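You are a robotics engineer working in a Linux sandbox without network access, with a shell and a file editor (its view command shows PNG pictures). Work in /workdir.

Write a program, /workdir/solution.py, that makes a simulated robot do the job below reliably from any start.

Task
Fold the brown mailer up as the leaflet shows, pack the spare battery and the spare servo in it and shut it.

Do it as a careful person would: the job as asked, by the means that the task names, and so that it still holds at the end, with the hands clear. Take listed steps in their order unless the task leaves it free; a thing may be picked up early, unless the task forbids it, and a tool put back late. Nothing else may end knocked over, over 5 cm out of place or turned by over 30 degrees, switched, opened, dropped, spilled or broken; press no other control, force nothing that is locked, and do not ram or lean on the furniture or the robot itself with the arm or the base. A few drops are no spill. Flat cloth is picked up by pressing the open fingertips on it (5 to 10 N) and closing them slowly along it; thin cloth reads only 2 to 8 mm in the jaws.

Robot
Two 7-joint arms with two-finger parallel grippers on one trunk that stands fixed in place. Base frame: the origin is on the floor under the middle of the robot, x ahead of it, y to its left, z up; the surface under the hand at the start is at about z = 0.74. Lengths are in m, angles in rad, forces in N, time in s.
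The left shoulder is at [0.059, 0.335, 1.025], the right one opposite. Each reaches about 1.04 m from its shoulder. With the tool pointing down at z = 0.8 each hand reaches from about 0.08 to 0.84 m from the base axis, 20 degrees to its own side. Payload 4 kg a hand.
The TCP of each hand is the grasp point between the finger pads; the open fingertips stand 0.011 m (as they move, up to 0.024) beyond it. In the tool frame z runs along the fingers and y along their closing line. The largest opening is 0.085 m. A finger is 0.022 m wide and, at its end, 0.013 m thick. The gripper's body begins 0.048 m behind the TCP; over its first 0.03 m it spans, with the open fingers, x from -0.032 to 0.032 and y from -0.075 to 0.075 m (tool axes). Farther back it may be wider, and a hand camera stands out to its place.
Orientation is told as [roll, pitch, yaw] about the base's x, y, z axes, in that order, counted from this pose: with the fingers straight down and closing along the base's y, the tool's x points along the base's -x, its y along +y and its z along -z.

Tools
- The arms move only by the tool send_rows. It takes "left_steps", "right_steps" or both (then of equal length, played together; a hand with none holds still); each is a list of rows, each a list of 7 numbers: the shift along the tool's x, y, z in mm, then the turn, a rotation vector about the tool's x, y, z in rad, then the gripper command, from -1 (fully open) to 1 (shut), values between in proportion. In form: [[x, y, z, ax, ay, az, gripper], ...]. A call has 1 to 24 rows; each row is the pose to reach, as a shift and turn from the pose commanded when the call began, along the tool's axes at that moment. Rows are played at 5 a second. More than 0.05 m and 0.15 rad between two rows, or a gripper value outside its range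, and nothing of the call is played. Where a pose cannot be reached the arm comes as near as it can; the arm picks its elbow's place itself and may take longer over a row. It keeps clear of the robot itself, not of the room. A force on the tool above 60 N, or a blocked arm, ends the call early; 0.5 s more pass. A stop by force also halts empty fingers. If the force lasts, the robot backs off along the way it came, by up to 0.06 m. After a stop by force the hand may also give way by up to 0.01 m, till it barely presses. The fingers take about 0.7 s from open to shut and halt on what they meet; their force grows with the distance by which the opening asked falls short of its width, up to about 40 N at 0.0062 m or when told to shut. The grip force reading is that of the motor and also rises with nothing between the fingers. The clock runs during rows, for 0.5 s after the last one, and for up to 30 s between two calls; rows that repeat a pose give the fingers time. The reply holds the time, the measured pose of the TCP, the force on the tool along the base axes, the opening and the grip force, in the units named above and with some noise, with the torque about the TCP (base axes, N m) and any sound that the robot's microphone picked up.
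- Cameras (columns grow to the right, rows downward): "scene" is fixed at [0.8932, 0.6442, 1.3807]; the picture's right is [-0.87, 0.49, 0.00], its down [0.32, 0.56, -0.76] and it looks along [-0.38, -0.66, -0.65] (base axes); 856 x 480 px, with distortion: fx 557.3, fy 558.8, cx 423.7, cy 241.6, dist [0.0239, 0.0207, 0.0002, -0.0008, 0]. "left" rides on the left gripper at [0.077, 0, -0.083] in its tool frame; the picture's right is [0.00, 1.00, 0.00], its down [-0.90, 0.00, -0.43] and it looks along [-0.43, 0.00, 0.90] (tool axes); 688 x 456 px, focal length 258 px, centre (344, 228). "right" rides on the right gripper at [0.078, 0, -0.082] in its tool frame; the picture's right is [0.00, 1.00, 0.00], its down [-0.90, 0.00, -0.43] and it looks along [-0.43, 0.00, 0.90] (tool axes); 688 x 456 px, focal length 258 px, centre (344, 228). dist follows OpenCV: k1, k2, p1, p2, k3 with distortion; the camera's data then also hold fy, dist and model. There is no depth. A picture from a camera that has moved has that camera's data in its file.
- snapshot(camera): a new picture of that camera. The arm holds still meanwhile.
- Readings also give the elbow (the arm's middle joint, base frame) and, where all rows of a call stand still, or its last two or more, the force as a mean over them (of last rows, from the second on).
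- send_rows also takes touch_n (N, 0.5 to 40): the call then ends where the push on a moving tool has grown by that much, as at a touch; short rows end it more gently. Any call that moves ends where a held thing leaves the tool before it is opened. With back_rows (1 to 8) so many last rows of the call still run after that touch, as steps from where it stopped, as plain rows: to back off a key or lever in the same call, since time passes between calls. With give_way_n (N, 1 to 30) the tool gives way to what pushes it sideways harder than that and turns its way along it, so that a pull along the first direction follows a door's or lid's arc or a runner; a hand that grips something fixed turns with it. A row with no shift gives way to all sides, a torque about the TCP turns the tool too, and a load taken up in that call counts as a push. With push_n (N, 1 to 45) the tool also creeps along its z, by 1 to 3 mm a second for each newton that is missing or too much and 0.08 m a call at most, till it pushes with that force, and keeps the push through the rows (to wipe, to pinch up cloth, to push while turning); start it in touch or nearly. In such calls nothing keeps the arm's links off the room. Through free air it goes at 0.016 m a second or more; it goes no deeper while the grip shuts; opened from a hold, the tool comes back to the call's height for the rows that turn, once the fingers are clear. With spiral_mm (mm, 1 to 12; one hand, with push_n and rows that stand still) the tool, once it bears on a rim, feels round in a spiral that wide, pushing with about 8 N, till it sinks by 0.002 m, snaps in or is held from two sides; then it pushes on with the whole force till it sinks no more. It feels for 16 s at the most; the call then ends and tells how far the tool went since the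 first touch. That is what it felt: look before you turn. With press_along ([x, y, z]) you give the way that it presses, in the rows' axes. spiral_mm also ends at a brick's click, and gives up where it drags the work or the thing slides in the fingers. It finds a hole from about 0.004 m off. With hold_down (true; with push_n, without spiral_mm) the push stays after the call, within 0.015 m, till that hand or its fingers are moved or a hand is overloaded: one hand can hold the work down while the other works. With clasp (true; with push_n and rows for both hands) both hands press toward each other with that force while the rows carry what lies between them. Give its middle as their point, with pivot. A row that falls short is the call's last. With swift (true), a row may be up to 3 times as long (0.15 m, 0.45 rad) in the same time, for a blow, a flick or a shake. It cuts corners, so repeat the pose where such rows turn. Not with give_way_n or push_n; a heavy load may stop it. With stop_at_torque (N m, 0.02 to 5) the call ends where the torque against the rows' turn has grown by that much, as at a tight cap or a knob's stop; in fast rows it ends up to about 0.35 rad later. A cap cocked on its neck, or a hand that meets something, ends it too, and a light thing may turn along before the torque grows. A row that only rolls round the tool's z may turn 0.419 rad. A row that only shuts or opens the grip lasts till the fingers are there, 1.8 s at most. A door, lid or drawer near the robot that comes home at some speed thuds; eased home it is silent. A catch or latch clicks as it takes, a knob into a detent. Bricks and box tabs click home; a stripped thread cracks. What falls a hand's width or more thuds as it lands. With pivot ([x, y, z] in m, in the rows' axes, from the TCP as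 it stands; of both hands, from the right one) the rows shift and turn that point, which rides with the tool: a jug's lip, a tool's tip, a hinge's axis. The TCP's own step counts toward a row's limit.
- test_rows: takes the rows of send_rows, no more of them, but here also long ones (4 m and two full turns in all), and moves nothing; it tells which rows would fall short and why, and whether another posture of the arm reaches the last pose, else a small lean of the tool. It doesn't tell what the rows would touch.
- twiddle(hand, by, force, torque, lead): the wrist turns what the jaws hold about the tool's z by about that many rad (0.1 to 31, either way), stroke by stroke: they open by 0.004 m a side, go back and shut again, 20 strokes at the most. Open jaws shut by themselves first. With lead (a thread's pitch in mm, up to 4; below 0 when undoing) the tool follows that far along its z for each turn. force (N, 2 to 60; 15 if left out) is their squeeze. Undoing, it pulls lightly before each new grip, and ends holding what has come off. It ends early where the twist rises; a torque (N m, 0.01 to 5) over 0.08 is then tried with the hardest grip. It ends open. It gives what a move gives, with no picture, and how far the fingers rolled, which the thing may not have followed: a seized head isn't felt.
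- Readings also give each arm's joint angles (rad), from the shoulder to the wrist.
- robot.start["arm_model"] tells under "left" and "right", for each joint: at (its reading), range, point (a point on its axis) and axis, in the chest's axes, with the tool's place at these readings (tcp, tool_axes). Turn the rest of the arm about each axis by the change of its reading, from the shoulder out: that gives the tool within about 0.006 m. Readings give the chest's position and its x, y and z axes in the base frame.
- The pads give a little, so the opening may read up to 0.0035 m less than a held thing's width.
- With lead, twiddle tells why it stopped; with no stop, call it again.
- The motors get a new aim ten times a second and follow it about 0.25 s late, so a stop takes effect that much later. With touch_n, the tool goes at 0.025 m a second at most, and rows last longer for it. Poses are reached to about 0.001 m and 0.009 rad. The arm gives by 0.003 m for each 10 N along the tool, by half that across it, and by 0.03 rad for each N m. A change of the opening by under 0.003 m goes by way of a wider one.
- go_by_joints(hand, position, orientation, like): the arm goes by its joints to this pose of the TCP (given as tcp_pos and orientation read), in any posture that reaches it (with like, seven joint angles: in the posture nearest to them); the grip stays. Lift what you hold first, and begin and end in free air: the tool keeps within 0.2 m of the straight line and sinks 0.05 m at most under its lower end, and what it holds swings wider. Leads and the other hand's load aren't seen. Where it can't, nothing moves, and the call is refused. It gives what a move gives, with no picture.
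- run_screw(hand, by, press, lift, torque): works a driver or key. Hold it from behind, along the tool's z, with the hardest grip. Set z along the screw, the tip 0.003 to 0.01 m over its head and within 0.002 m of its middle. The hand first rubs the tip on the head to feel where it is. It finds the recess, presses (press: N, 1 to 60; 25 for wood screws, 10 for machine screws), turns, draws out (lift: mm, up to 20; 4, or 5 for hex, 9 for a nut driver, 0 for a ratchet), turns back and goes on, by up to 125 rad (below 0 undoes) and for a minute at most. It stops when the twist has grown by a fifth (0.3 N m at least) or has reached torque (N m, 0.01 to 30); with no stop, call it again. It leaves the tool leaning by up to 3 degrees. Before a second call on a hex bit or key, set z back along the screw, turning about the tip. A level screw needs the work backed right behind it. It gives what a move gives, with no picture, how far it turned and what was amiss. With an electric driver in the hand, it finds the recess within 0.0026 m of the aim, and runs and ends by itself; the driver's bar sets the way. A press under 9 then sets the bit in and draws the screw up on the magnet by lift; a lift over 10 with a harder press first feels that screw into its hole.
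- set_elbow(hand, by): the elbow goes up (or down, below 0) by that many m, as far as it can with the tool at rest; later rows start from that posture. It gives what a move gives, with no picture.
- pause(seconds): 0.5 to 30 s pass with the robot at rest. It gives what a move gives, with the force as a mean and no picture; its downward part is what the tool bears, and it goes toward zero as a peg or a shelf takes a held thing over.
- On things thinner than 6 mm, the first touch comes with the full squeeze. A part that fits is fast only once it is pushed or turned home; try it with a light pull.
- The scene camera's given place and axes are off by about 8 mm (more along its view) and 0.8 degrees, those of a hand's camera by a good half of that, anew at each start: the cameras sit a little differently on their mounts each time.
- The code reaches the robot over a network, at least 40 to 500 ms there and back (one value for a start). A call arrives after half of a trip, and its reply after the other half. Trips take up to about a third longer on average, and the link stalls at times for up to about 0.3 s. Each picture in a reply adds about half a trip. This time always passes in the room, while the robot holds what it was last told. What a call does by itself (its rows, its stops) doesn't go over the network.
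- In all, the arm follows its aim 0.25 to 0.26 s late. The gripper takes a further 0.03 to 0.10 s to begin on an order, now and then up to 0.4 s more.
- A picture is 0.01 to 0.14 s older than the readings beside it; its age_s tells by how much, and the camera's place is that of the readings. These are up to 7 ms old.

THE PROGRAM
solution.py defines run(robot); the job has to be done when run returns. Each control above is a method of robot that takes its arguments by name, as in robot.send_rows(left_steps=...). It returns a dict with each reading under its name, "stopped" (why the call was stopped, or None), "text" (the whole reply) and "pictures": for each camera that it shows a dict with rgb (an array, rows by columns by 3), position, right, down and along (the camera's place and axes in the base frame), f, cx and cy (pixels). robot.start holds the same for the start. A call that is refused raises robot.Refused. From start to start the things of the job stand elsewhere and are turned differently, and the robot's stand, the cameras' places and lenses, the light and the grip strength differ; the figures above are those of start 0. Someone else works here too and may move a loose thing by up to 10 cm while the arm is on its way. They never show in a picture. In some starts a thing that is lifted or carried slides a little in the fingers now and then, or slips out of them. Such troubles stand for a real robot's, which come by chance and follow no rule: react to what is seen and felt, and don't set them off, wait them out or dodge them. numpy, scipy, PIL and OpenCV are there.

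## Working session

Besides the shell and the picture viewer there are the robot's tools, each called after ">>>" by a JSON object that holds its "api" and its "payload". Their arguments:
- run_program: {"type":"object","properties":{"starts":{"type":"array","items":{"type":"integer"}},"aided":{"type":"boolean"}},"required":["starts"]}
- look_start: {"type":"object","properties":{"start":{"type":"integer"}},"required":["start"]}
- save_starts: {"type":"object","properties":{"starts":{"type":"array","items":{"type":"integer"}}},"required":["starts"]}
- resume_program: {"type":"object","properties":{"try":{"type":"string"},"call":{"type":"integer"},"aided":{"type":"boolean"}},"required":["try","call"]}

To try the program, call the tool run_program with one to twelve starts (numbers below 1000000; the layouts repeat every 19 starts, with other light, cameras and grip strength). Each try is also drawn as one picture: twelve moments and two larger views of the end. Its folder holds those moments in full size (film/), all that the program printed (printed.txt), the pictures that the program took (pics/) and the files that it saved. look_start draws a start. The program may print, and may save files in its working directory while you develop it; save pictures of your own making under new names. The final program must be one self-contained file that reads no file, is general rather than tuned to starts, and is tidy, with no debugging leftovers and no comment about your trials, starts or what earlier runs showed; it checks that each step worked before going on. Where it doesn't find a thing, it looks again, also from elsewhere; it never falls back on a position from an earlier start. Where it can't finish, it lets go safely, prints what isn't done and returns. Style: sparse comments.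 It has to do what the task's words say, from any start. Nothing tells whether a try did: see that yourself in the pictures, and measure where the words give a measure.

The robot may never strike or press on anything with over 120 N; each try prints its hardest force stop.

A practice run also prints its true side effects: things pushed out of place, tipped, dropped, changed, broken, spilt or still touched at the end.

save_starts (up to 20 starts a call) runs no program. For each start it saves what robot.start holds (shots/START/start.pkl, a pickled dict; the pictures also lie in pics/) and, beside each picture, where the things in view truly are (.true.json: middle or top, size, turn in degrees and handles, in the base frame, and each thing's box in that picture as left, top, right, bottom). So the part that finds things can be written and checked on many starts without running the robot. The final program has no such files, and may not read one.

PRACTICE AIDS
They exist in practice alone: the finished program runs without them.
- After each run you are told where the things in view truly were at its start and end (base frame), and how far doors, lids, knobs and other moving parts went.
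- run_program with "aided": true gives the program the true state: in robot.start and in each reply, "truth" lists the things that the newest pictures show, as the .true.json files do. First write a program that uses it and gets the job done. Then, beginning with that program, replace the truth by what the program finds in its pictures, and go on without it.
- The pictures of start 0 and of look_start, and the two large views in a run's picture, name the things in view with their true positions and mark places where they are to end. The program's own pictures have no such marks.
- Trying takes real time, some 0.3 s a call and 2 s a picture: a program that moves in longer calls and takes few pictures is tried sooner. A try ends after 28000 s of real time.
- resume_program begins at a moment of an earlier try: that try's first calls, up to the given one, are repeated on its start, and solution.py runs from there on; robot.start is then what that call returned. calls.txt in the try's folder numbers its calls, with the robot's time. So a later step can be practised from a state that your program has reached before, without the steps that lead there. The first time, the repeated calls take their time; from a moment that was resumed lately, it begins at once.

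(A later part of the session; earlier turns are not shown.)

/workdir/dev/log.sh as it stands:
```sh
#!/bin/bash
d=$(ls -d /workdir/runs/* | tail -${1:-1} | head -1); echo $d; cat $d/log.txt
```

>>> {"api": "run_program", "payload": {"starts": [16], "aided": true}}

```text
start 16: the program crashed; ended at 21 s after 6 calls; force stops 0; side effects: mailer is still touched; picture: runs/015_start16/film.png
truly, at the start (base frame, m): brown mailer middle [0.46, 0.121, 0.741], turned -97.0 degrees; spare battery middle [0.61, -0.096, 0.748], turned -108.0 degrees; brown mailer inside top [0.464, 0.121, 0.743], turned -97.0 degrees; spare servo middle [0.468, -0.167, 0.749], turned -28.0 degrees; brown mailer right inner wall middle [0.438, -0.041, 0.741], turned to -0.0 degrees (shut 90.0, open 0.0); brown mailer left wall top middle [0.477, 0.255, 0.741], turned to -0.0 degrees (shut 90.0, open 0.0); brown mailer left outer wall middle [0.473, 0.226, 0.741], turned to -0.0 degrees (shut 90.0, open 0.0); brown mailer left inner wall middle [0.481, 0.284, 0.741], turned to -0.0 degrees (shut 90.0, open 0.0); brown mailer left back ear middle [0.543, 0.206, 0.741], turned to 0.0 degrees (shut 90.0, open 0.0); brown mailer right wall top middle [0.442, -0.012, 0.741], turned to -0.0 degrees (shut 90.0, open 0.0); brown mailer left front ear middle [0.401, 0.225, 0.741], turned to -0.0 degrees (shut 90.0, open 0.0); brown mailer right back ear middle [0.518, 0.018, 0.741], turned to 0.0 degrees (shut 90.0, open 0.0); brown mailer right outer wall middle [0.446, 0.017, 0.741], turned to -0.0 degrees (shut 90.0, open 0.0); brown mailer right lid wing middle [0.592, 0.017, 0.741], turned to 0.0 degrees (shut 90.0, open 0.0); brown mailer left lid wing middle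 [0.614, 0.188, 0.741], turned to 0.0 degrees (shut 90.0, open 0.0); brown mailer back wall middle [0.532, 0.112, 0.741], turned to -0.0 degrees (shut 90.0, open 0.0)
truly, at the end (base frame, m): brown mailer middle [0.46, 0.121, 0.741], turned -97.0 degrees; spare battery middle [0.61, -0.096, 0.748], turned -108.0 degrees; brown mailer inside top [0.464, 0.121, 0.743], turned -97.0 degrees; spare servo middle [0.468, -0.167, 0.749], turned -28.0 degrees; brown mailer front wall middle [0.388, 0.131, 0.741], turned to 0.0 degrees (shut 90.0, open 0.0); brown mailer back wall middle [0.532, 0.112, 0.741], turned to 0.0 degrees (shut 90.0, open 0.0); brown mailer left outer wall middle [0.473, 0.225, 0.741], turned to 0.0 degrees (shut 90.0, open 0.0); brown mailer left front ear middle [0.401, 0.225, 0.742], turned to 0.0 degrees (shut 90.0, open 0.0); brown mailer left back ear middle [0.543, 0.206, 0.741], turned to 0.0 degrees (shut 90.0, open 0.0); brown mailer left wall top middle [0.477, 0.255, 0.742], turned to -0.0 degrees (shut 90.0, open 0.0); brown mailer right outer wall middle [0.446, 0.017, 0.741], turned to 0.0 degrees (shut 90.0, open 0.0); brown mailer right front ear middle [0.376, 0.037, 0.742], turned to 0.0 degrees (shut 90.0, open 0.0); brown mailer right back ear middle [0.518, 0.018, 0.742], turned to 0.0 degrees (shut 90.0, open 0.0); brown mailer left inner wall middle [0.481, 0.284, 0.742], turned to -0.0 degrees (shut 90.0, open 0.0); brown mailer right wall top middle [0.442, -0.012, 0.742], turned to -0.0 degrees (shut 90.0, open 0.0); brown mailer lid middle [0.603, 0.103, 0.742], turned to -0.0 degrees (shut 90.0, open 0.0)
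truly, parts that move: brown mailer right inner wall turns from 90 (shut) to 0 (open) degrees: -0 at the start, -0 to -0 on the way, -0 at the end; brown mailer left wall top turns from 90 (shut) to 0 (open) degrees: -0 at the start, -0 to -0 on the way, -0 at the end; brown mailer left outer wall turns from 90 (shut) to 0 (open) degrees: -0 at the start, -0 to -0 on the way, 0 at the end; brown mailer left inner wall turns from 90 (shut) to 0 (open) degrees: -0 at the start, -0 to -0 on the way, -0 at the end; brown mailer left back ear turns from 90 (shut) to 0 (open) degrees: 0 at the start, 0 to 0 on the way, 0 at the end; brown mailer right wall top turns from 90 (shut) to 0 (open) degrees: -0 at the start, -0 to -0 on the way, -0 at the end; brown mailer left front ear turns from 90 (shut) to 0 (open) degrees: -0 at the start, -0 to -0 on the way, 0 at the end; brown mailer right back ear turns from 90 (shut) to 0 (open) degrees: 0 at the start, 0 to 0 on the way, 0 at the end
Traceback (most recent call last):
  File "solution.py", line 163, in run
    jump(r,'right',*tcp(F,(0,252,100),R)); r.via('right',[tcp(F,(0,252,5),R),tcp(F,(0,252,.7),R)]); rep(r,F,'pre','right')
    ~~~~^^^^^^^^^^^^^^^^^^^^^^^^^^^^^^^^^
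  File "solution.py", line 135, in jump
    r.joints(h,p,R,like=np.clip(q,k.lim[:,0],k.lim[:,1]).tolist())
    ~~~~~~~~^^^^^^^^^^^^^^^^^^^^^^^^^^^^^^^^^^^^^^^^^^^^^^^^^^^^^^
  File "solution.py", line 63, in joints
    s.last=s.robot.go_by_joints(hand=h,position=(np.array(p)/1000).tolist(),orientation=rpy(R),**kw); s.cmd[h]=(np.array(p,float),R)
           ~~~~~~~~~~~~~~~~~~~~^^^^^^^^^^^^^^^^^^^^^^^^^^^^^^^^^^^^^^^^^^^^^^^^^^^^^^^^^^^^^^^^^^^^^
Refused: it found no way there; nothing moved
```

```bash
cd /workdir; dev/log.sh
```

```text
/workdir/runs/015_start16
  jump left ik [-10.4  34.  -31.8 108.5  -4.3  38.6 -95.5] 0.000 got [-10.3  33.7 -31.5 108.8  -4.8  38.3 -94.9]
hold tip [-10.   -9.9   6.1] err [0. 0. 0.] f [-2.7 -7.3 23.7] g0  
```

```bash
cd /workdir; ls dev runs tmp; cat dev/lib0.py
```

```text
dev:
e1.py
e2.py
e3.py
e4.py
e5.py
e6.py
lib0.py
log.sh
model.py
sim.py

runs:
002_start8
003_start16
004_start16
005_start16
006_start16
007_start16
008_start16
009_start16
010_start16
011_start16
012_start16
013_start16
014_start16
015_start16

tmp:
a.png
all0.png
all1.png
g.py
geo.py
rect.py
top.py
import numpy as np
from scipy.spatial.transform import Rotation as Rot
np.set_printoptions(precision=1,suppress=True,linewidth=200)
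DOWN=np.diag([-1.,1.,-1.])
def rpy(R): return Rot.from_matrix(R@DOWN.T).as_euler('xyz').tolist()
def from_rpy(a): return Rot.from_euler('xyz',a).as_matrix()@DOWN
def rot(axis,deg):
    if isinstance(axis,str): axis=np.eye(3)['xyz'.index(axis)]
    axis=np.array(axis,float)
    return Rot.from_rotvec(axis/np.linalg.norm(axis)*np.radians(deg)).as_matrix()
def V(*a): return np.array(a,float)
def grip_of(gap): return float(np.clip(1-2*gap/85.,-1,1))
class Rig:
    "mm everywhere"
    def __init__(s,robot):
        s.robot=robot; s.last=robot.start; s.cmd={}; s.gap={}
        for h in ('left','right'):
            s.sync(h); g=s.last[h+'_finger_gap']*1000; s.gap[h]=85. if g>83 else 0. if g<2 else g
        s.T={}; s.note(robot.start)
    def note(s,r):
        for t in r.get('truth') or []: s.T[t['name'].replace('brown mailer ','')]=dict(t,at=s.last['clock'])
    def pos(s,h): return np.array(s.last[h+'_tcp_pos'])*1000
    def ori(s,h): return from_rpy(s.last[h+'_orientation'])
    def force(s,h): return np.array(s.last[h+'_ft_force'])
    def sync(s,h): s.cmd[h]=(s.pos(h),s.ori(h))
    def snap(s,cam):
        r=s.robot.snapshot(camera=cam); s.note(r); s.fresh=[t['name'].replace('brown mailer ','') for t in r.get('truth') or []]; return r['pictures'][cam]
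    def angles(s,*cams,only=None):
        seen=set()
        for c in cams: s.snap(c); seen|=set(s.fresh)
        short=lambda n:''.join(w[0] for w in n.split()).upper()
        m=s.T['brown mailer']
        print('  t=%.0f'%s.last['clock'],m['centre'],m['yaw'],m['tilt'],' '.join('%s=%.0f'%(short(n),s.T[n]['now']) for n in sorted(seen) if 'now' in s.T[n] and (abs(s.T[n]['now'])>.5 or short(n)==only)))
    def play(s,paths,**kw):
        n=max(len(p) for p in paths.values())
        paths={h:list(p)+[p[-1]]*(n-len(p)) for h,p in paths.items()}
        for i in range(0,n,24):
            args={}
            for h,p in paths.items():
                p0,R0=s.cmd[h]
                args[h+'_steps']=[[*map(float,R0.T@(q-p0)),*map(float,Rot.from_matrix(R0.T@R).as_rotvec()),grip_of(g)] for q,R,g in p[i:i+24]]
            s.last=s.robot.send_rows(**args,**kw)
            for h,p in paths.items():
                q,R,g=p[i:i+24][-1]; s.cmd[h]=(q,R); s.gap[h]=g
            short='out of reach' in s.last['text']
            if short: print('  SHORT',notes(s))
            if s.last['stopped'] or 'push_n' in kw or short:
                for h in paths: s.sync(h)
                if s.last['stopped'] or short: return s.last['stopped'] or 'short'
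    def path(s,h,ways,step=25,turn=.12):
        p0,R0=s.cmd[h]; g0=s.gap[h]; out=[]
        for w in ways:
            p,R,g=(list(w)+[None,None])[:3]
            p=p0 if p is None else np.array(p,float); R=R0 if R is None else R; g=g0 if g is None else g
            rv=Rot.from_matrix(R0.T@R).as_rotvec()
            n=max(1,int(np.ceil(max(np.linalg.norm(p-p0)/step,np.linalg.norm(rv)/turn))))
            out+=[(p0+(p-p0)*k/n,R0@Rot.from_rotvec(rv*k/n).as_matrix(),g0+(g-g0)*k/n) for k in range(1,n+1)]
            p0,R0,g0=p,R,g
        return out
    def go(s,h,p=None,R=None,g=None,step=25,**kw): return s.play({h:s.path(h,[(p,R,g)],step)},**kw)
    def via(s,h,ways,step=25,**kw): return s.play({h:s.path(h,ways,step)},**kw)
    def joints(s,h,p,R,**kw):
        s.last=s.robot.go_by_joints(hand=h,position=(np.array(p)/1000).tolist(),orientation=rpy(R),**kw); s.cmd[h]=(np.array(p,float),R)
    def extra(s): return [l for l in s.last['text'].split('\n') if not l.startswith(('left_','right_','chest','clock'))]
CAM_AXES=np.array([[0,1,0],[-.903,0,-.4295],[-.4295,0,.903]]).T
CAM_AT=V(77.5,0,-82.5)
def unit(v): v=np.array(v,float); return v/np.linalg.norm(v)
def cam_pose(at,target,up):
    d=unit(np.array(target,float)-at); right=unit(np.cross(d,up)); down=np.cross(d,right)
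    R=Rot.from_matrix(np.array([right,down,d]).T@CAM_AXES.T).as_matrix()
    return np.array(at,float)-R@CAM_AT,R
FLAT={'back wall':(0,73.1),'front wall':(0,-72.5),'left back ear':(-94.9,71.4),'left front ear':(-94.9,-71.4),'right back ear':(94.9,71.4),'right front ear':(94.9,-71.4),
'left inner wall':(-163.8,0),'right inner wall':(163.8,0),'left outer wall':(-105.1,0),'right outer wall':(105.1,0),'left wall top':(-134.9,0),'right wall top':(134.9,0),
'left lid wing':(-86.2,144.4),'right lid wing':(86.2,144.4),'lid':(0,144.4),'tuck flap':(0,212.1),'brown mailer':(0,0)}
PIV={'back wall':(0,46.5),'front wall':(0,-46.5),'left outer wall':(-78.3,0),'right outer wall':(78.3,0)}
class Frame:
    def __init__(s,x,y,yaw,z=740.): s.o=V(x,y,z); s.yaw=yaw; s.R=rot('z',yaw)
    def p(s,*a): return s.o+s.R@np.array(a if len(a)==3 else a[0],float)
    def inv(s,p): return s.R.T@(p-s.o)
def true_frame(r):
    m=r.T['brown mailer']; A=[(0,0)]; B=[m['centre'][:2]]
    fresh={n:t for n,t in r.T.items() if t['at']==m['at']}
    flat=all(abs(t.get('now',0))<1 for n,t in fresh.items() if n in FLAT)
    for n,t in fresh.items():
        if n in PIV: A.append(PIV[n]); B.append(t['pivot'][:2])
        if flat and n in FLAT: A.append(FLAT[n]); B.append(t['centre'][:2])
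    A=np.array(A,float); B=np.array(B)*1000; a=A-A.mean(0); b=B-B.mean(0)
    yaw=np.degrees(np.arctan2((a[:,0]*b[:,1]-a[:,1]*b[:,0]).sum(),(a*b).sum())) if len(A)>2 else m['yaw']
    yaw=m['yaw']+np.clip((yaw-m['yaw']+180)%360-180,-.5,.5)
    o=B.mean(0)-rot('z',yaw)[:2,:2]@A.mean(0)
    return Frame(*o,yaw)
def hand(cam,lx=0,ly=0):
    "camera side at heading cam (deg); wrist leaning by lx, ly (deg) toward +x, +y"
    R=rot('z',cam-180)@DOWN
    a=np.hypot(lx,ly)
    return rot((-ly,lx,0),a)@R if a else R
def tip_len(g): return float(np.interp(g,[0,10,20,40,60,85],[24,24.3,24.1,22.5,19,11]))
def tcp(F,tip,R,g=0,off=(0,0,0)):
    Rw=F.R@R
    return F.p(tip)-Rw@(V(0,0,tip_len(g))+off),Rw,g
def low(R,g=0):
    return 11*abs(R[2,0])+(g/2+6.5)*abs(R[2,1])
def skew(a): return np.array([[0,-a[2],a[1]],[a[2],0,-a[0]],[-a[1],a[0],0]])
class Kin:
    def __init__(s,start,h):
        m=start['arm_model'][h]; s.h=h; s.side=1 if h=='left' else -1
        s.at=np.array(m['at']); s.lim=np.array(m['range']); s.o=np.array(start['chest position'])*1000
        s.pt=np.array(m['point'])*1000+s.o; s.ax=np.array(m['axis']); s.ax/=np.linalg.norm(s.ax,axis=1)[:,None]
        s.tcp=np.array(m['tcp'])*1000+s.o; s.R=Rot.from_matrix(np.array(m['tool_axes']).T).as_matrix()
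        s.K=[skew(a) for a in s.ax]; s.K2=[k@k for k in s.K]
    def fk(s,q):
        R=np.eye(3); t=np.zeros(3); P=np.zeros((7,3)); A=np.zeros((7,3))
        for i in range(7):
            P[i]=R@s.pt[i]+t; A[i]=R@s.ax[i]; d=q[i]-s.at[i]
            R=R@(np.eye(3)+np.sin(d)*s.K[i]+(1-np.cos(d))*s.K2[i]); t=P[i]-R@s.pt[i]
        return R@s.tcp+t,R@s.R,P,A
    def ik(s,p,R,q,rest=None,n=40):
        q=np.array(q,float)
        for k in range(n):
            p1,R1,P,A=s.fk(q)
            e=np.r_[(p-p1)/300,Rot.from_matrix(R@R1.T).as_rotvec()]
            J=np.vstack([np.cross(A,p1-P).T/300,A.T])
            Ji=J.T@np.linalg.inv(J@J.T+1e-3*np.eye(6))
            dq=Ji@e
            if rest is not None and k<n-5:
                w=np.array([.3,0,.3,0,.05,0,0])*(rest-q); dq+=w-Ji@(J@w)
            q+=dq*min(1,.5/(np.abs(dq).max()+1e-9))
            q[[0,2,4,6]]=(q[[0,2,4,6]]+np.pi)%(2*np.pi)-np.pi
            q[[1,3,5]]=np.clip(q[[1,3,5]],s.lim[[1,3,5],0],s.lim[[1,3,5],1])
            if rest is None and np.abs(e).max()<1e-4: break
        return q,np.abs(e).max()
REST=np.array([-.2,.4,-.5,1.6,.2,1.3,0])
def jump(r,h,p,R,g=None):
    k=Kin(r.robot.start,h); q,e=k.ik(p,R,REST,REST)
    r.joints(h,p,R,like=np.clip(q,k.lim[:,0],k.lim[:,1]).tolist())
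    print('  jump',h,'ik',np.degrees(q),'%.3f'%e,'got',np.degrees(r.last[h+'_joint angles']))
    if g is not None and g!=r.gap[h]: r.go(h,g=g)
def notes(r): return [l[:200] for l in r.extra() if 'joints allow' not in l and 'by as much as was asked' not in l]
import builtins
def print(*a):
    with open('log.txt','a') as f: builtins.print(*a,file=f)
```

```bash
cd /workdir; cat dev/e4.py; echo ------; cat dev/e6.py; echo ------; cat dev/model.py; echo -----; cat dev/sim.py; cat dev/log.sh
```

```text
def tip(r,F,h): return F.inv(r.pos(h)+r.ori(h)[:,2]*tip_len(r.gap[h]))
def rep(r,F,tag,h):
    print(tag,'tip',tip(r,F,h),'err',F.R.T@(r.pos(h)-r.cmd[h][0]),'f',F.R.T@r.force(h),'g%.0f'%(r.last[h+'_finger_gap']*1000),(r.last['stopped'] or '')[:17],notes(r) or '')
def hold(r,F,h,x,y,R,n=30,g=0,along=(0,0,-1)):
    r.via(h,[tcp(F,(x,y,low(R,g)+7),R,g)])
    r.go(h,r.cmd[h][0]-V(0,0,10),step=1.5,touch_n=2)
    r.play({h:[(*r.cmd[h],g)]*7},push_n=n,hold_down=True,press_along=(r.cmd[h][1].T@F.R@unit(along)).tolist()); rep(r,F,'hold',h)
def up(r,h,d=80): r.sync(h); r.via(h,[(r.cmd[h][0]+V(0,0,8),),(r.cmd[h][0]+V(0,0,d),)])
cosd=lambda a:np.cos(np.radians(a)); sind=lambda a:np.sin(np.radians(a))
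------
def edge_pose(F,hinge,out,rad,a,R,side,off=(0,0,0),z0=0):
    "finger's leading bottom edge (tool point side) at radius rad, angle a about the hinge"
    out=np.array(out,float); c=np.array(hinge,float)+rad*(out*cosd(a)+V(0,0,sind(a)))+V(0,0,z0)+off
    return tcp(F,c,R,0,side)
def run(robot):
    r=Rig(robot); F=true_frame(r)
    def relook(*c):
        r.angles(*c); return true_frame(r)
    # back flap by its tip
    Rh=hand(180,-20,0)
    jump(r,'left',*tcp(F,(-10,-10,100),Rh)); hold(r,F,'left',-10,-10,Rh,25,along=(0,.1,-1))
    R=hand(90)
    jump(r,'right',*tcp(F,(0,252,100),R)); r.via('right',[tcp(F,(0,252,5),R),tcp(F,(0,252,.7),R)]); rep(r,F,'pre','right')
    r.go('right',r.cmd['right'][0]+F.R@V(0,-12,0),step=.8,touch_n=1.5); rep(r,F,'edge','right')
    L=tip(r,F,'right')[1]-11-46.5; print('L',L)
    at=lambda a,ov:edge_pose(F,(0,46.5,0),(0,1,0),L-ov,a,R,V(-11,0,0),z0=-1)
    r.via('right',[at(0,0),at(0,4),at(0,4),at(0,4)]); rep(r,F,'push','right')
    a0=0
    for a,ov in ((4,4.5),(8,5),(14,5.5),(20,6),(28,6),(36,6),(46,6)):
        r.via('right',[at(b,ov) for b in np.linspace(a0,a,5)[1:]]+[at(a,ov)]*3); a0=a; rep(r,F,a,'right'); r.angles('right','scene')
    r.go('right',r.cmd['right'][0]+F.R@V(0,15,25)); r.angles('right','scene')
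    up(r,'right',80);up(r,'left',80); r.go('left',r.cmd['left'][0]+V(0,200,50)); F=relook('left','right')
    # left flap by its tip
    Rh=hand(-90,15,0)
    jump(r,'right',*tcp(F,(0,0,150),Rh)); hold(r,F,'right',0,0,Rh,25,along=(-.1,0,-1))
    R=hand(180)
    jump(r,'left',*tcp(F,(-207,0,100),R)); r.via('left',[tcp(F,(-207,0,5),R),tcp(F,(-207,0,.7),R)]); rep(r,F,'pre','left')
    r.go('left',r.cmd['left'][0]+F.R@V(12,0,0),step=.8,touch_n=1.5); rep(r,F,'edge','left')
    L=-tip(r,F,'left')[0]-11-78.3; print('L',L)
    at=lambda a,ov:edge_pose(F,(-78.3,0,0),(-1,0,0),L-ov,a,R,V(-11,0,0),z0=-1)
    r.via('left',[at(0,0),at(0,4),at(0,4),at(0,4)]); rep(r,F,'push','left')
    a0=0
    for a,ov in ((4,4.5),(8,5),(14,6),(20,7),(28,7),(36,7),(46,7),(56,7)):
        r.via('left',[at(b,ov) for b in np.linspace(a0,a,5)[1:]]+[at(a,ov)]*3); a0=a; rep(r,F,a,'left'); r.angles('left')
    r.go('left',r.cmd['left'][0]+F.R@V(-15,0,25)); r.angles('left','scene')
------
def arc(cx,cy,r,a0,a1,n=4): return [(cx+r*np.cos(a),cy+r*np.sin(a)) for a in np.radians(np.linspace(a0,a1,n))]
def both(half): return half+[(-x,y) for x,y in half[::-1]]
def build_panels():
    "name: (parent, hinge point, hinge axis, outline) in the flat blank, mm"
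    P={'floor':(None,None,None,both([(78.3,-46.5),(78.3,46.5)])),
       'front':('floor',(0,-46.5),(-1,0),both(arc(0,-98.5,10,90,0)+[(75,-98.5),(75,-46.5)])),
       'back':('floor',(0,46.5),(1,0),both([(75,46.5),(75,99.6)])),
       'lid':('back',(0,99.6),(1,0),both([(67.3,99.6),(67.3,189.1)])),
       'tuck':('lid',(0,189.1),(1,0),both([(62,189.1)]+arc(40,213.5,22,0,90,5)))}
    ear=[(75,49),(113,49),(117,53),(117,81.5),(92,96.5),(75,97.5)]
    side={'ear_f':('front',75,[(x,-y) for x,y in ear]),'ear_b':('back',75,ear),
          'outer':('floor',78.3,[(78.3,-48),(131.3,-48),(131.3,48),(78.3,48)]),
          'top':('outer',131.3,[(131.3,-44),(138.2,-44),(138.2,44),(131.3,44)]),
          'inner':('top',138.2,[(138.2,-44),(189,-41),(189,-9),(191.5,-8),(191.5,8),(189,9),(189,41),(138.2,44)]),
          'wing':('lid',67.3,[(67.3,102),(76,104),(85,109),(94,117),(102,127),(111.3,143),(111.3,167),(67.3,182)])}
    for s,t in ((1,'_r'),(-1,'_l')):
        for n,(par,x,poly) in side.items():
            P[n+t]=(par+t if par in side else par,(s*x,0),(0,-s),[(s*a,b) for a,b in poly])
    return P
PANELS=build_panels()
def fold(ang):
    "name -> (R,t): flat point (x,y,z) to folded place"
    T={}
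    for n,(par,pt,ax,_) in PANELS.items():
        if par is None: T[n]=(np.eye(3),np.zeros(3)); continue
        R=rot((*ax,0),ang.get(n,0.)); c=V(*pt,1.5); Rp,tp=T[par]
        T[n]=(Rp@R,Rp@(c-R@c)+tp)
    return T
def hand_boxes(g):
    t=tip_len(g); B=[]
    for s in (1,-1):
        for nm,x,y0,y1,z0,z1 in (('pad',11,g/2,g/2+6.5,t-37.5,t),('back',7.5,g/2+6.5,g/2+13,t-39,t-6),('knuckle',13.5,g/2+1,g/2+31 if g<60 else g/2+25,t-58,t-39),
                              ('inknuckle',19.5,max(2,g/2-12),g/2+16,-60,t-45),('link',19.5,45,75,-98,-36)):
            B.append((nm,V(-x,min(s*y0,s*y1),z0),V(x,max(s*y0,s*y1),z1)))
    B+=[('body',V(-32,-42,-100),V(32,42,-48)),('base',V(-36,-36,-160),V(36,36,-100)),('wrist',V(-42,-42,-330),V(42,42,-160)),
        ('cam',V(62,-15,-120),V(101,15,-82)),('bracket',V(36,-12,-128),V(65,12,-102)),('vision',V(36,-46,-195),V(88,46,-150))]
    return B
-----
import sys,os,pickle,cv2,functools,builtins
import numpy as np
exec(open('/workdir/dev/lib0.py').read()); exec(open('/workdir/dev/model.py').read()); exec(open('/workdir/dev/e4.py').read())
print=builtins.print
@functools.lru_cache(None)
def hand_pts(g):
    pts=[];names=[]
    for nm,lo,hi in hand_boxes(g):
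        ax=[np.linspace(lo[i],hi[i],max(2,int((hi[i]-lo[i])/(4 if nm in('pad','back','knuckle') else 9))+1)) for i in range(3)]
        G=np.stack(np.meshgrid(*ax),-1).reshape(-1,3); G=G[((G==lo)|(G==hi)).any(1)]
        pts.append(G); names+=[nm]*len(G)
    return np.vstack(pts),np.array(names)
def poly_dist(P,poly):
    A=np.array(poly); B=np.roll(A,-1,0); d=B-A; w=P[:,None]-A
    t=np.clip((w*d).sum(-1)/np.maximum((d*d).sum(-1),1e-9),0,1); D=np.linalg.norm(w-t[...,None]*d,axis=-1).min(1)
    c=((A[:,1]>P[:,None,1])!=(B[:,1]>P[:,None,1]))&(P[:,None,0]<A[:,0]+w[...,1]*d[:,0]/np.where(d[:,1]==0,1e-9,d[:,1]))
    return np.where(c.sum(1)%2,0,D)
def clear(pose,ang,touch=(),limit=40):
    "pose in mailer frame; worst (dist, hand part, panel), pads may meet the panels in touch"
    p,R,g=pose; H,N=hand_pts(round(g)); W=H@R.T+p; out=[]
    fing=np.isin(N,('pad','back'))
    m=~fing; i=W[m,2].argmin(); out.append((W[m,2][i]-3,N[m][i],'table'))
    for n,(Rn,tn) in fold(ang).items():
        L=(W-tn)@Rn; poly=np.array(PANELS[n][3]); m=(abs(L[:,2]-1.5)<limit)&(L[:,:2]>poly.min(0)-limit).all(1)&(L[:,:2]<poly.max(0)+limit).all(1)
        if n in touch or abs(Rn[2,2])>.999 and tn[2]<1: m&=~fing
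        if not m.any(): continue
        D=np.hypot(poly_dist(L[m,:2],poly),L[m,2]-1.5)-1.5; i=D.argmin(); out.append((D[i],N[m][i],n))
    return min(out)
def between(a,b):
    H,N=hand_pts(round(a[2])); L=(H@a[1].T+a[0]-b[0])@b[1]; out=[]
    for nm,lo,hi in hand_boxes(b[2]):
        D=np.linalg.norm(np.maximum(0,np.maximum(lo-L,L-hi)),axis=1); i=D.argmin(); out.append((D[i],N[i],nm))
    return min(out)
F0=Frame(0,0,0,0)
def fmt(c): return '%.0f %s/%s'%c
def draw(ang,poses,az=-60,el=30,size=480,scale=1.2,centre=(0,0,70)):
    d=V(cosd(az)*cosd(el),sind(az)*cosd(el),sind(el)); r=unit(np.cross([0,0,1.],d)); u=np.cross(d,r)
    zb=np.full((size,size),-1e9); im=np.full((size,size,3),235,'u1'); Y,X=np.mgrid[:size,:size]
    def face(P,col):
        Q=np.c_[(P-centre)@r*scale+size/2,size/2-(P-centre)@u*scale,(P-centre)@d]
        n=np.cross(Q-Q.mean(0),np.roll(Q,-1,0)-Q.mean(0)).sum(0)
        if abs(n[2])<1e-6: return
        m=np.zeros((size,size),'u1'); q=np.round(Q[:,:2]).astype('i4'); cv2.fillPoly(m,[q],1); cv2.polylines(m,[q],True,2)
        z=np.clip(Q[0,2]-(n[0]*(X-Q[0,0])+n[1]*(Y-Q[0,1]))/n[2],Q[:,2].min(),Q[:,2].max()); k=(m>0)&(z>zb-.5)
        nn=unit(np.cross(P-P.mean(0),np.roll(P,-1,0)-P.mean(0)).sum(0)); zb[k]=z[k]; im[k]=np.array(col)*(.6+.4*abs(nn@unit((.3,-.5,.8)))); im[k&(m==2)]=30
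    for n,(R,t) in fold(ang).items(): face(np.array([(*q,1.5) for q in PANELS[n][3]])@R.T+t,(100,170,225))
    for (p,R,g),col in zip(poses,((220,140,120),(120,200,120))):
        for nm,lo,hi in hand_boxes(g):
            for a in range(3):
                b,c=(a+1)%3,(a+2)%3
                for e in (lo,hi):
                    P=np.zeros((4,3)); P[:,a]=e[a]; P[:,b]=[lo[b],hi[b],hi[b],lo[b]]; P[:,c]=[lo[c],lo[c],hi[c],hi[c]]; face(P@R.T+p,col)
    return im
START=pickle.load(open('/workdir/shots/16/start.pkl','rb')); KIN={h:Kin(START,h) for h in ('left','right')}
#!/bin/bash
d=$(ls -d /workdir/runs/* | tail -${1:-1} | head -1); echo $d; cat $d/log.txt
```

View /workdir/start0/pics/000_scene.png

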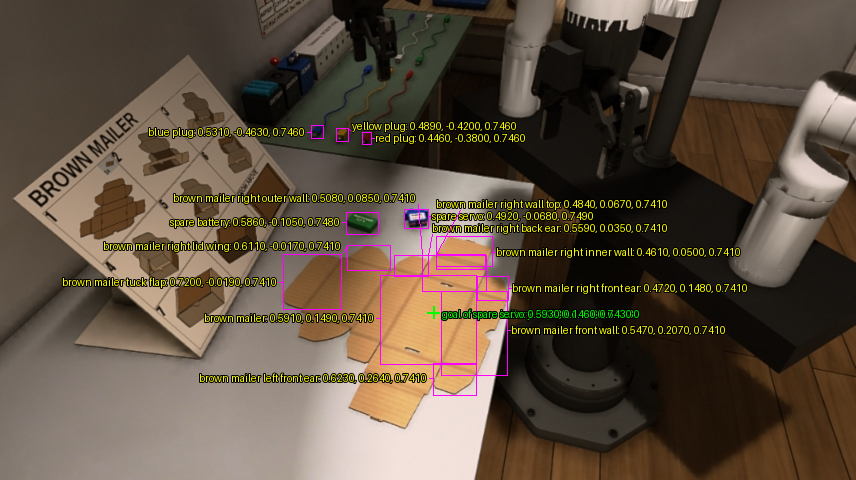

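View /workdir/tmp/all0.png

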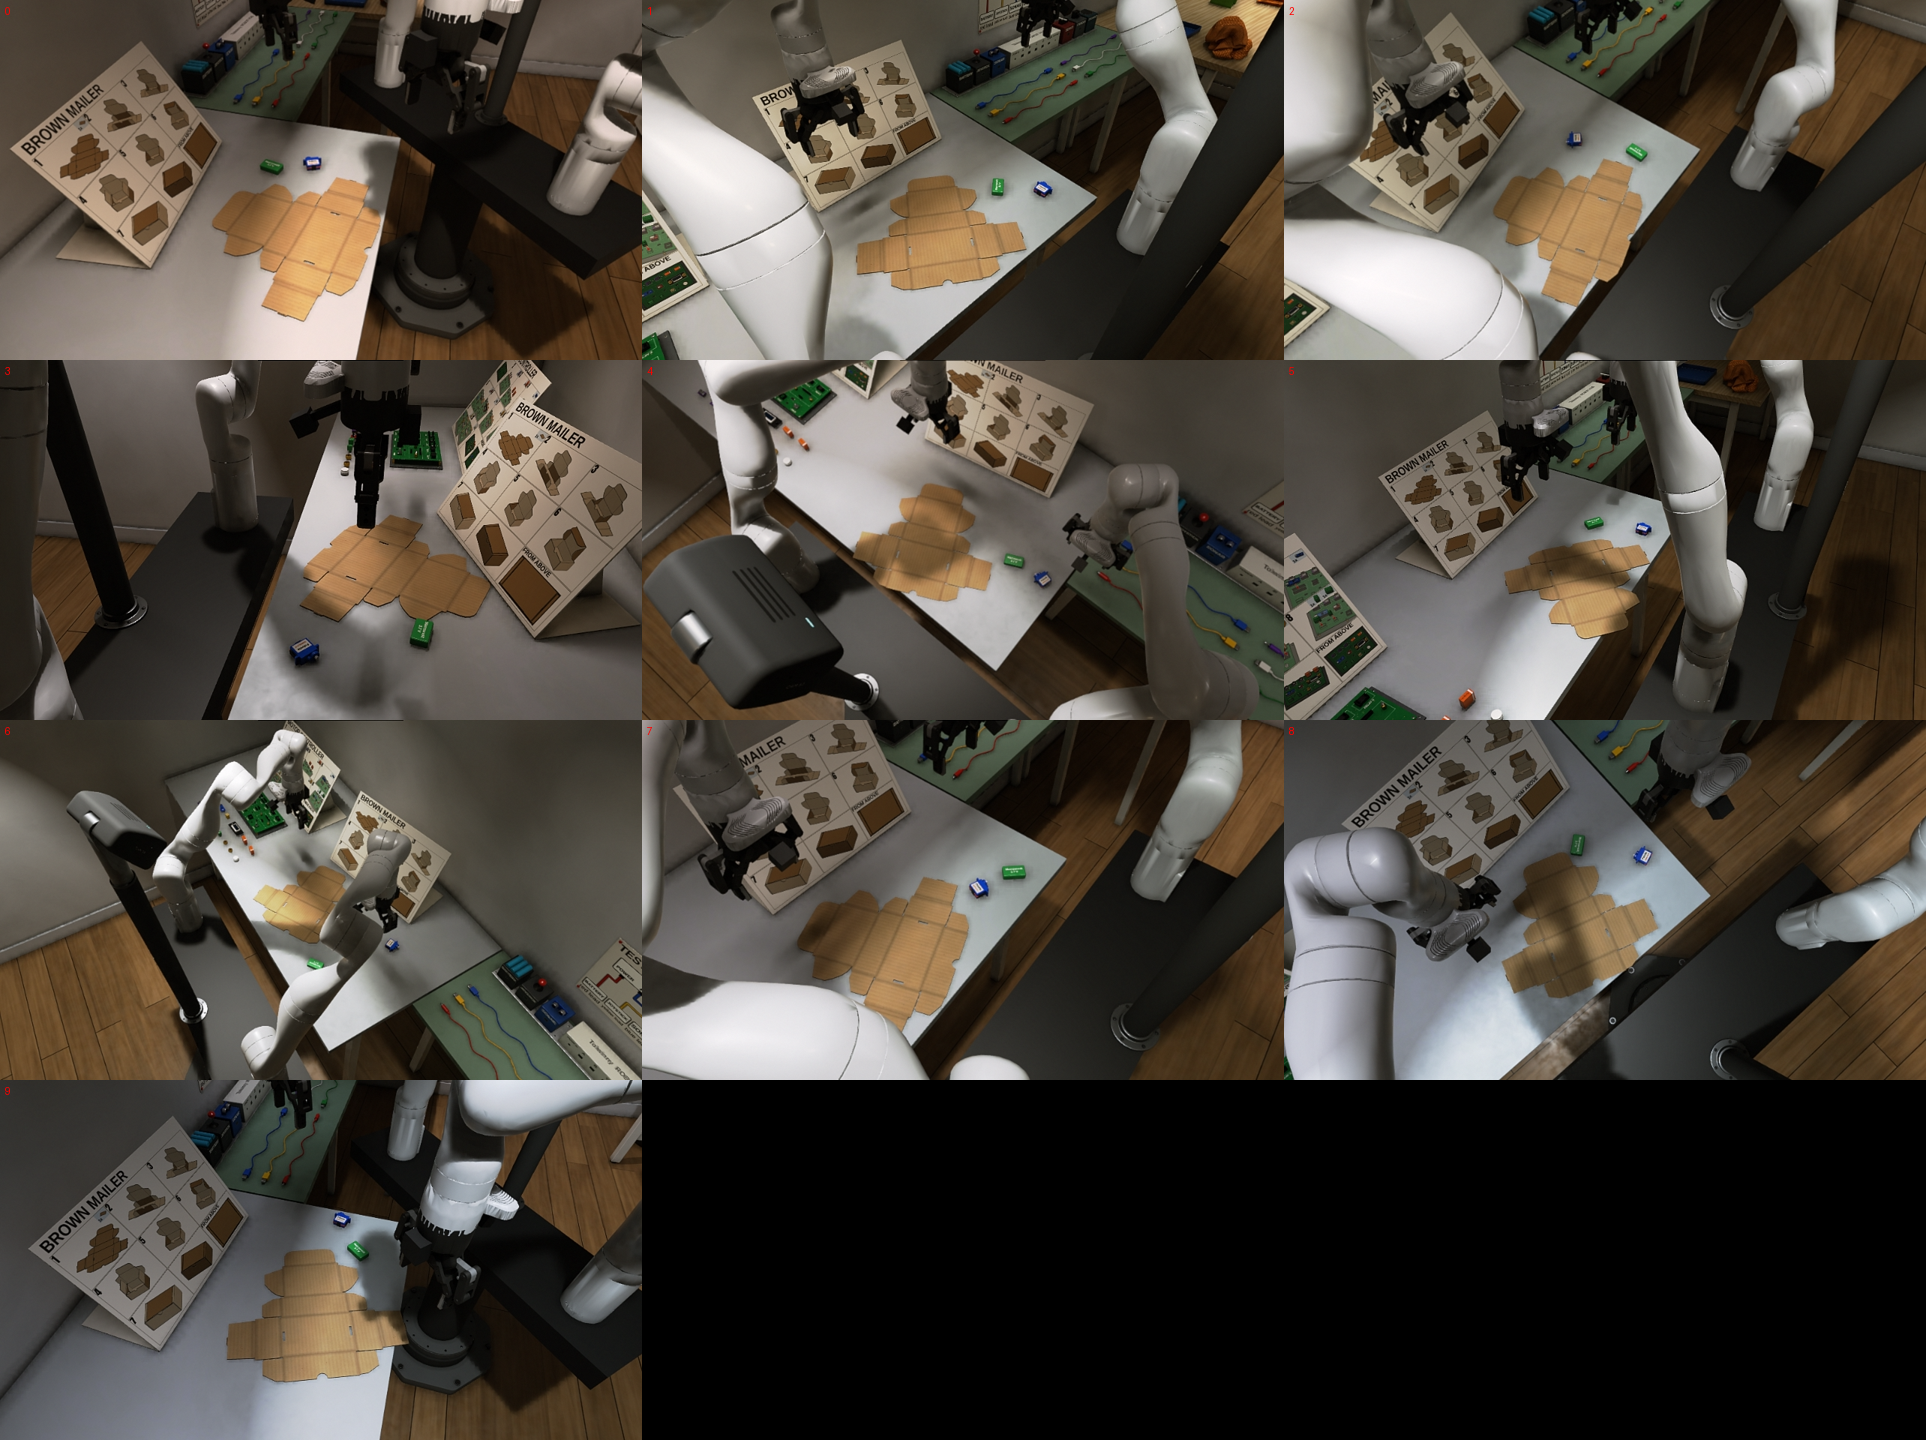

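```bash
cd /workdir; cat tmp/top.py; cat tmp/rect.py; ls runs/015_start16 runs/015_start16/*; cat runs/015_start16/calls.txt | head -20; cat runs/015_start16/printed.txt | tail -20; cat runs/015_start16/log.txt
```

```text
import json,numpy as np,cv2,sys
sys.path.insert(0,'tmp'); from rect import rect
out=[]
for i in range(19):
    ims=[]
    for c in ['scene','left','right']:
        w=rect(f'shots/{i}/pics/000_{c}.png',[0,0],-90,z=.74,x0=-.65,x1=.45,y0=.1,y1=.95,s=340)
        ims.append(w.astype(float))
    w=np.max([im/max(1,np.percentile(im,97))*230 for im in ims],0)
    w=np.clip(w,0,255).astype('u1')
    for y in np.arange(-.4,.7,.2): x=int((.65-y)*340); cv2.line(w,(x,0),(x,999),(0,0,255) if abs(y)<.01 else (0,160,0),1)
    for x in np.arange(.2,1,.2): y=int((.95-x)*340); cv2.line(w,(0,y),(999,y),(0,160,0),1)
    cv2.putText(w,str(i),(5,20),0,.7,(0,0,255),2); out.append(w)
out.append(out[0]*0)
cv2.imwrite('tmp/a.png',np.vstack([np.hstack(out[k*5:k*5+5]) for k in range(4)]))
import json,numpy as np,cv2
def rect(png,c,yaw,z=0.743,x0=-.21,x1=.21,y0=-.12,y1=.25,s=3000):
    cam=json.load(open(png.replace('.png','.json'))); im=cv2.imread(png)
    a=np.radians(yaw)
    X,Y=np.meshgrid(np.arange(x0,x1,1/s),np.arange(y1,y0,-1/s))
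    P=np.stack([c[0]+X*np.cos(a)-Y*np.sin(a),c[1]+X*np.sin(a)+Y*np.cos(a),z+0*X],-1)-cam['position']
    d=P@cam['along']; u=P@cam['right']/d; v=P@cam['down']/d
    if 'dist' in cam:
        k1,k2,p1,p2,k3=cam['dist']; r=u*u+v*v; g=1+k1*r+k2*r*r+k3*r**3
        u,v=u*g+2*p1*u*v+p2*(r+2*u*u),v*g+p1*(r+2*v*v)+2*p2*u*v
    return cv2.remap(im,(u*cam['f']+cam['cx']).astype('f4'),(v*cam.get('fy',cam['f'])+cam['cy']).astype('f4'),cv2.INTER_CUBIC)
if __name__=='__main__':
    a=rect('runs/002_start8/pics/014_left.png',[.363,.096],-106)
    b=rect('runs/002_start8/pics/017_left.png',[.363,.096],-106)
    cv2.imwrite('tmp/a.png',np.hstack([a,b]))
runs/015_start16/calls.txt
runs/015_start16/film.png
runs/015_start16/log.txt
runs/015_start16/printed.txt
runs/015_start16/solution.py

runs/015_start16:
calls.txt
film
film.png
log.txt
pics
printed.txt
solution.py

runs/015_start16/film:
00_0s.png
01_0s.png
02_14s.png
03_14s.png
04_14s.png
05_14s.png
06_21s.png
07_21s.png
08_21s.png
09_21s.png
10_21s.png
11_21s.png

runs/015_start16/pics:
000_left.json
000_left.png
000_right.json
000_right.png
000_scene.json
000_scene.png
1 13.4 s go_by_joints
2 15.2 s send_rows
3 16.7 s send_rows
4 18.5 s send_rows
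5 20.6 s send_rows
Traceback (most recent call last):
  File "solution.py", line 163, in run
    jump(r,'right',*tcp(F,(0,252,100),R)); r.via('right',[tcp(F,(0,252,5),R),tcp(F,(0,252,.7),R)]); rep(r,F,'pre','right')
    ~~~~^^^^^^^^^^^^^^^^^^^^^^^^^^^^^^^^^
  File "solution.py", line 135, in jump
    r.joints(h,p,R,like=np.clip(q,k.lim[:,0],k.lim[:,1]).tolist())
    ~~~~~~~~^^^^^^^^^^^^^^^^^^^^^^^^^^^^^^^^^^^^^^^^^^^^^^^^^^^^^^
  File "solution.py", line 63, in joints
    s.last=s.robot.go_by_joints(hand=h,position=(np.array(p)/1000).tolist(),orientation=rpy(R),**kw); s.cmd[h]=(np.array(p,float),R)
           ~~~~~~~~~~~~~~~~~~~~^^^^^^^^^^^^^^^^^^^^^^^^^^^^^^^^^^^^^^^^^^^^^^^^^^^^^^^^^^^^^^^^^^^^^
Refused: it found no way there; nothing moved
  jump left ik [-10.4  34.  -31.8 108.5  -4.3  38.6 -95.5] 0.000 got [-10.3  33.7 -31.5 108.8  -4.8  38.3 -94.9]
hold tip [-10.   -9.9   6.1] err [0. 0. 0.] f [-2.7 -7.3 23.7] g0  
```

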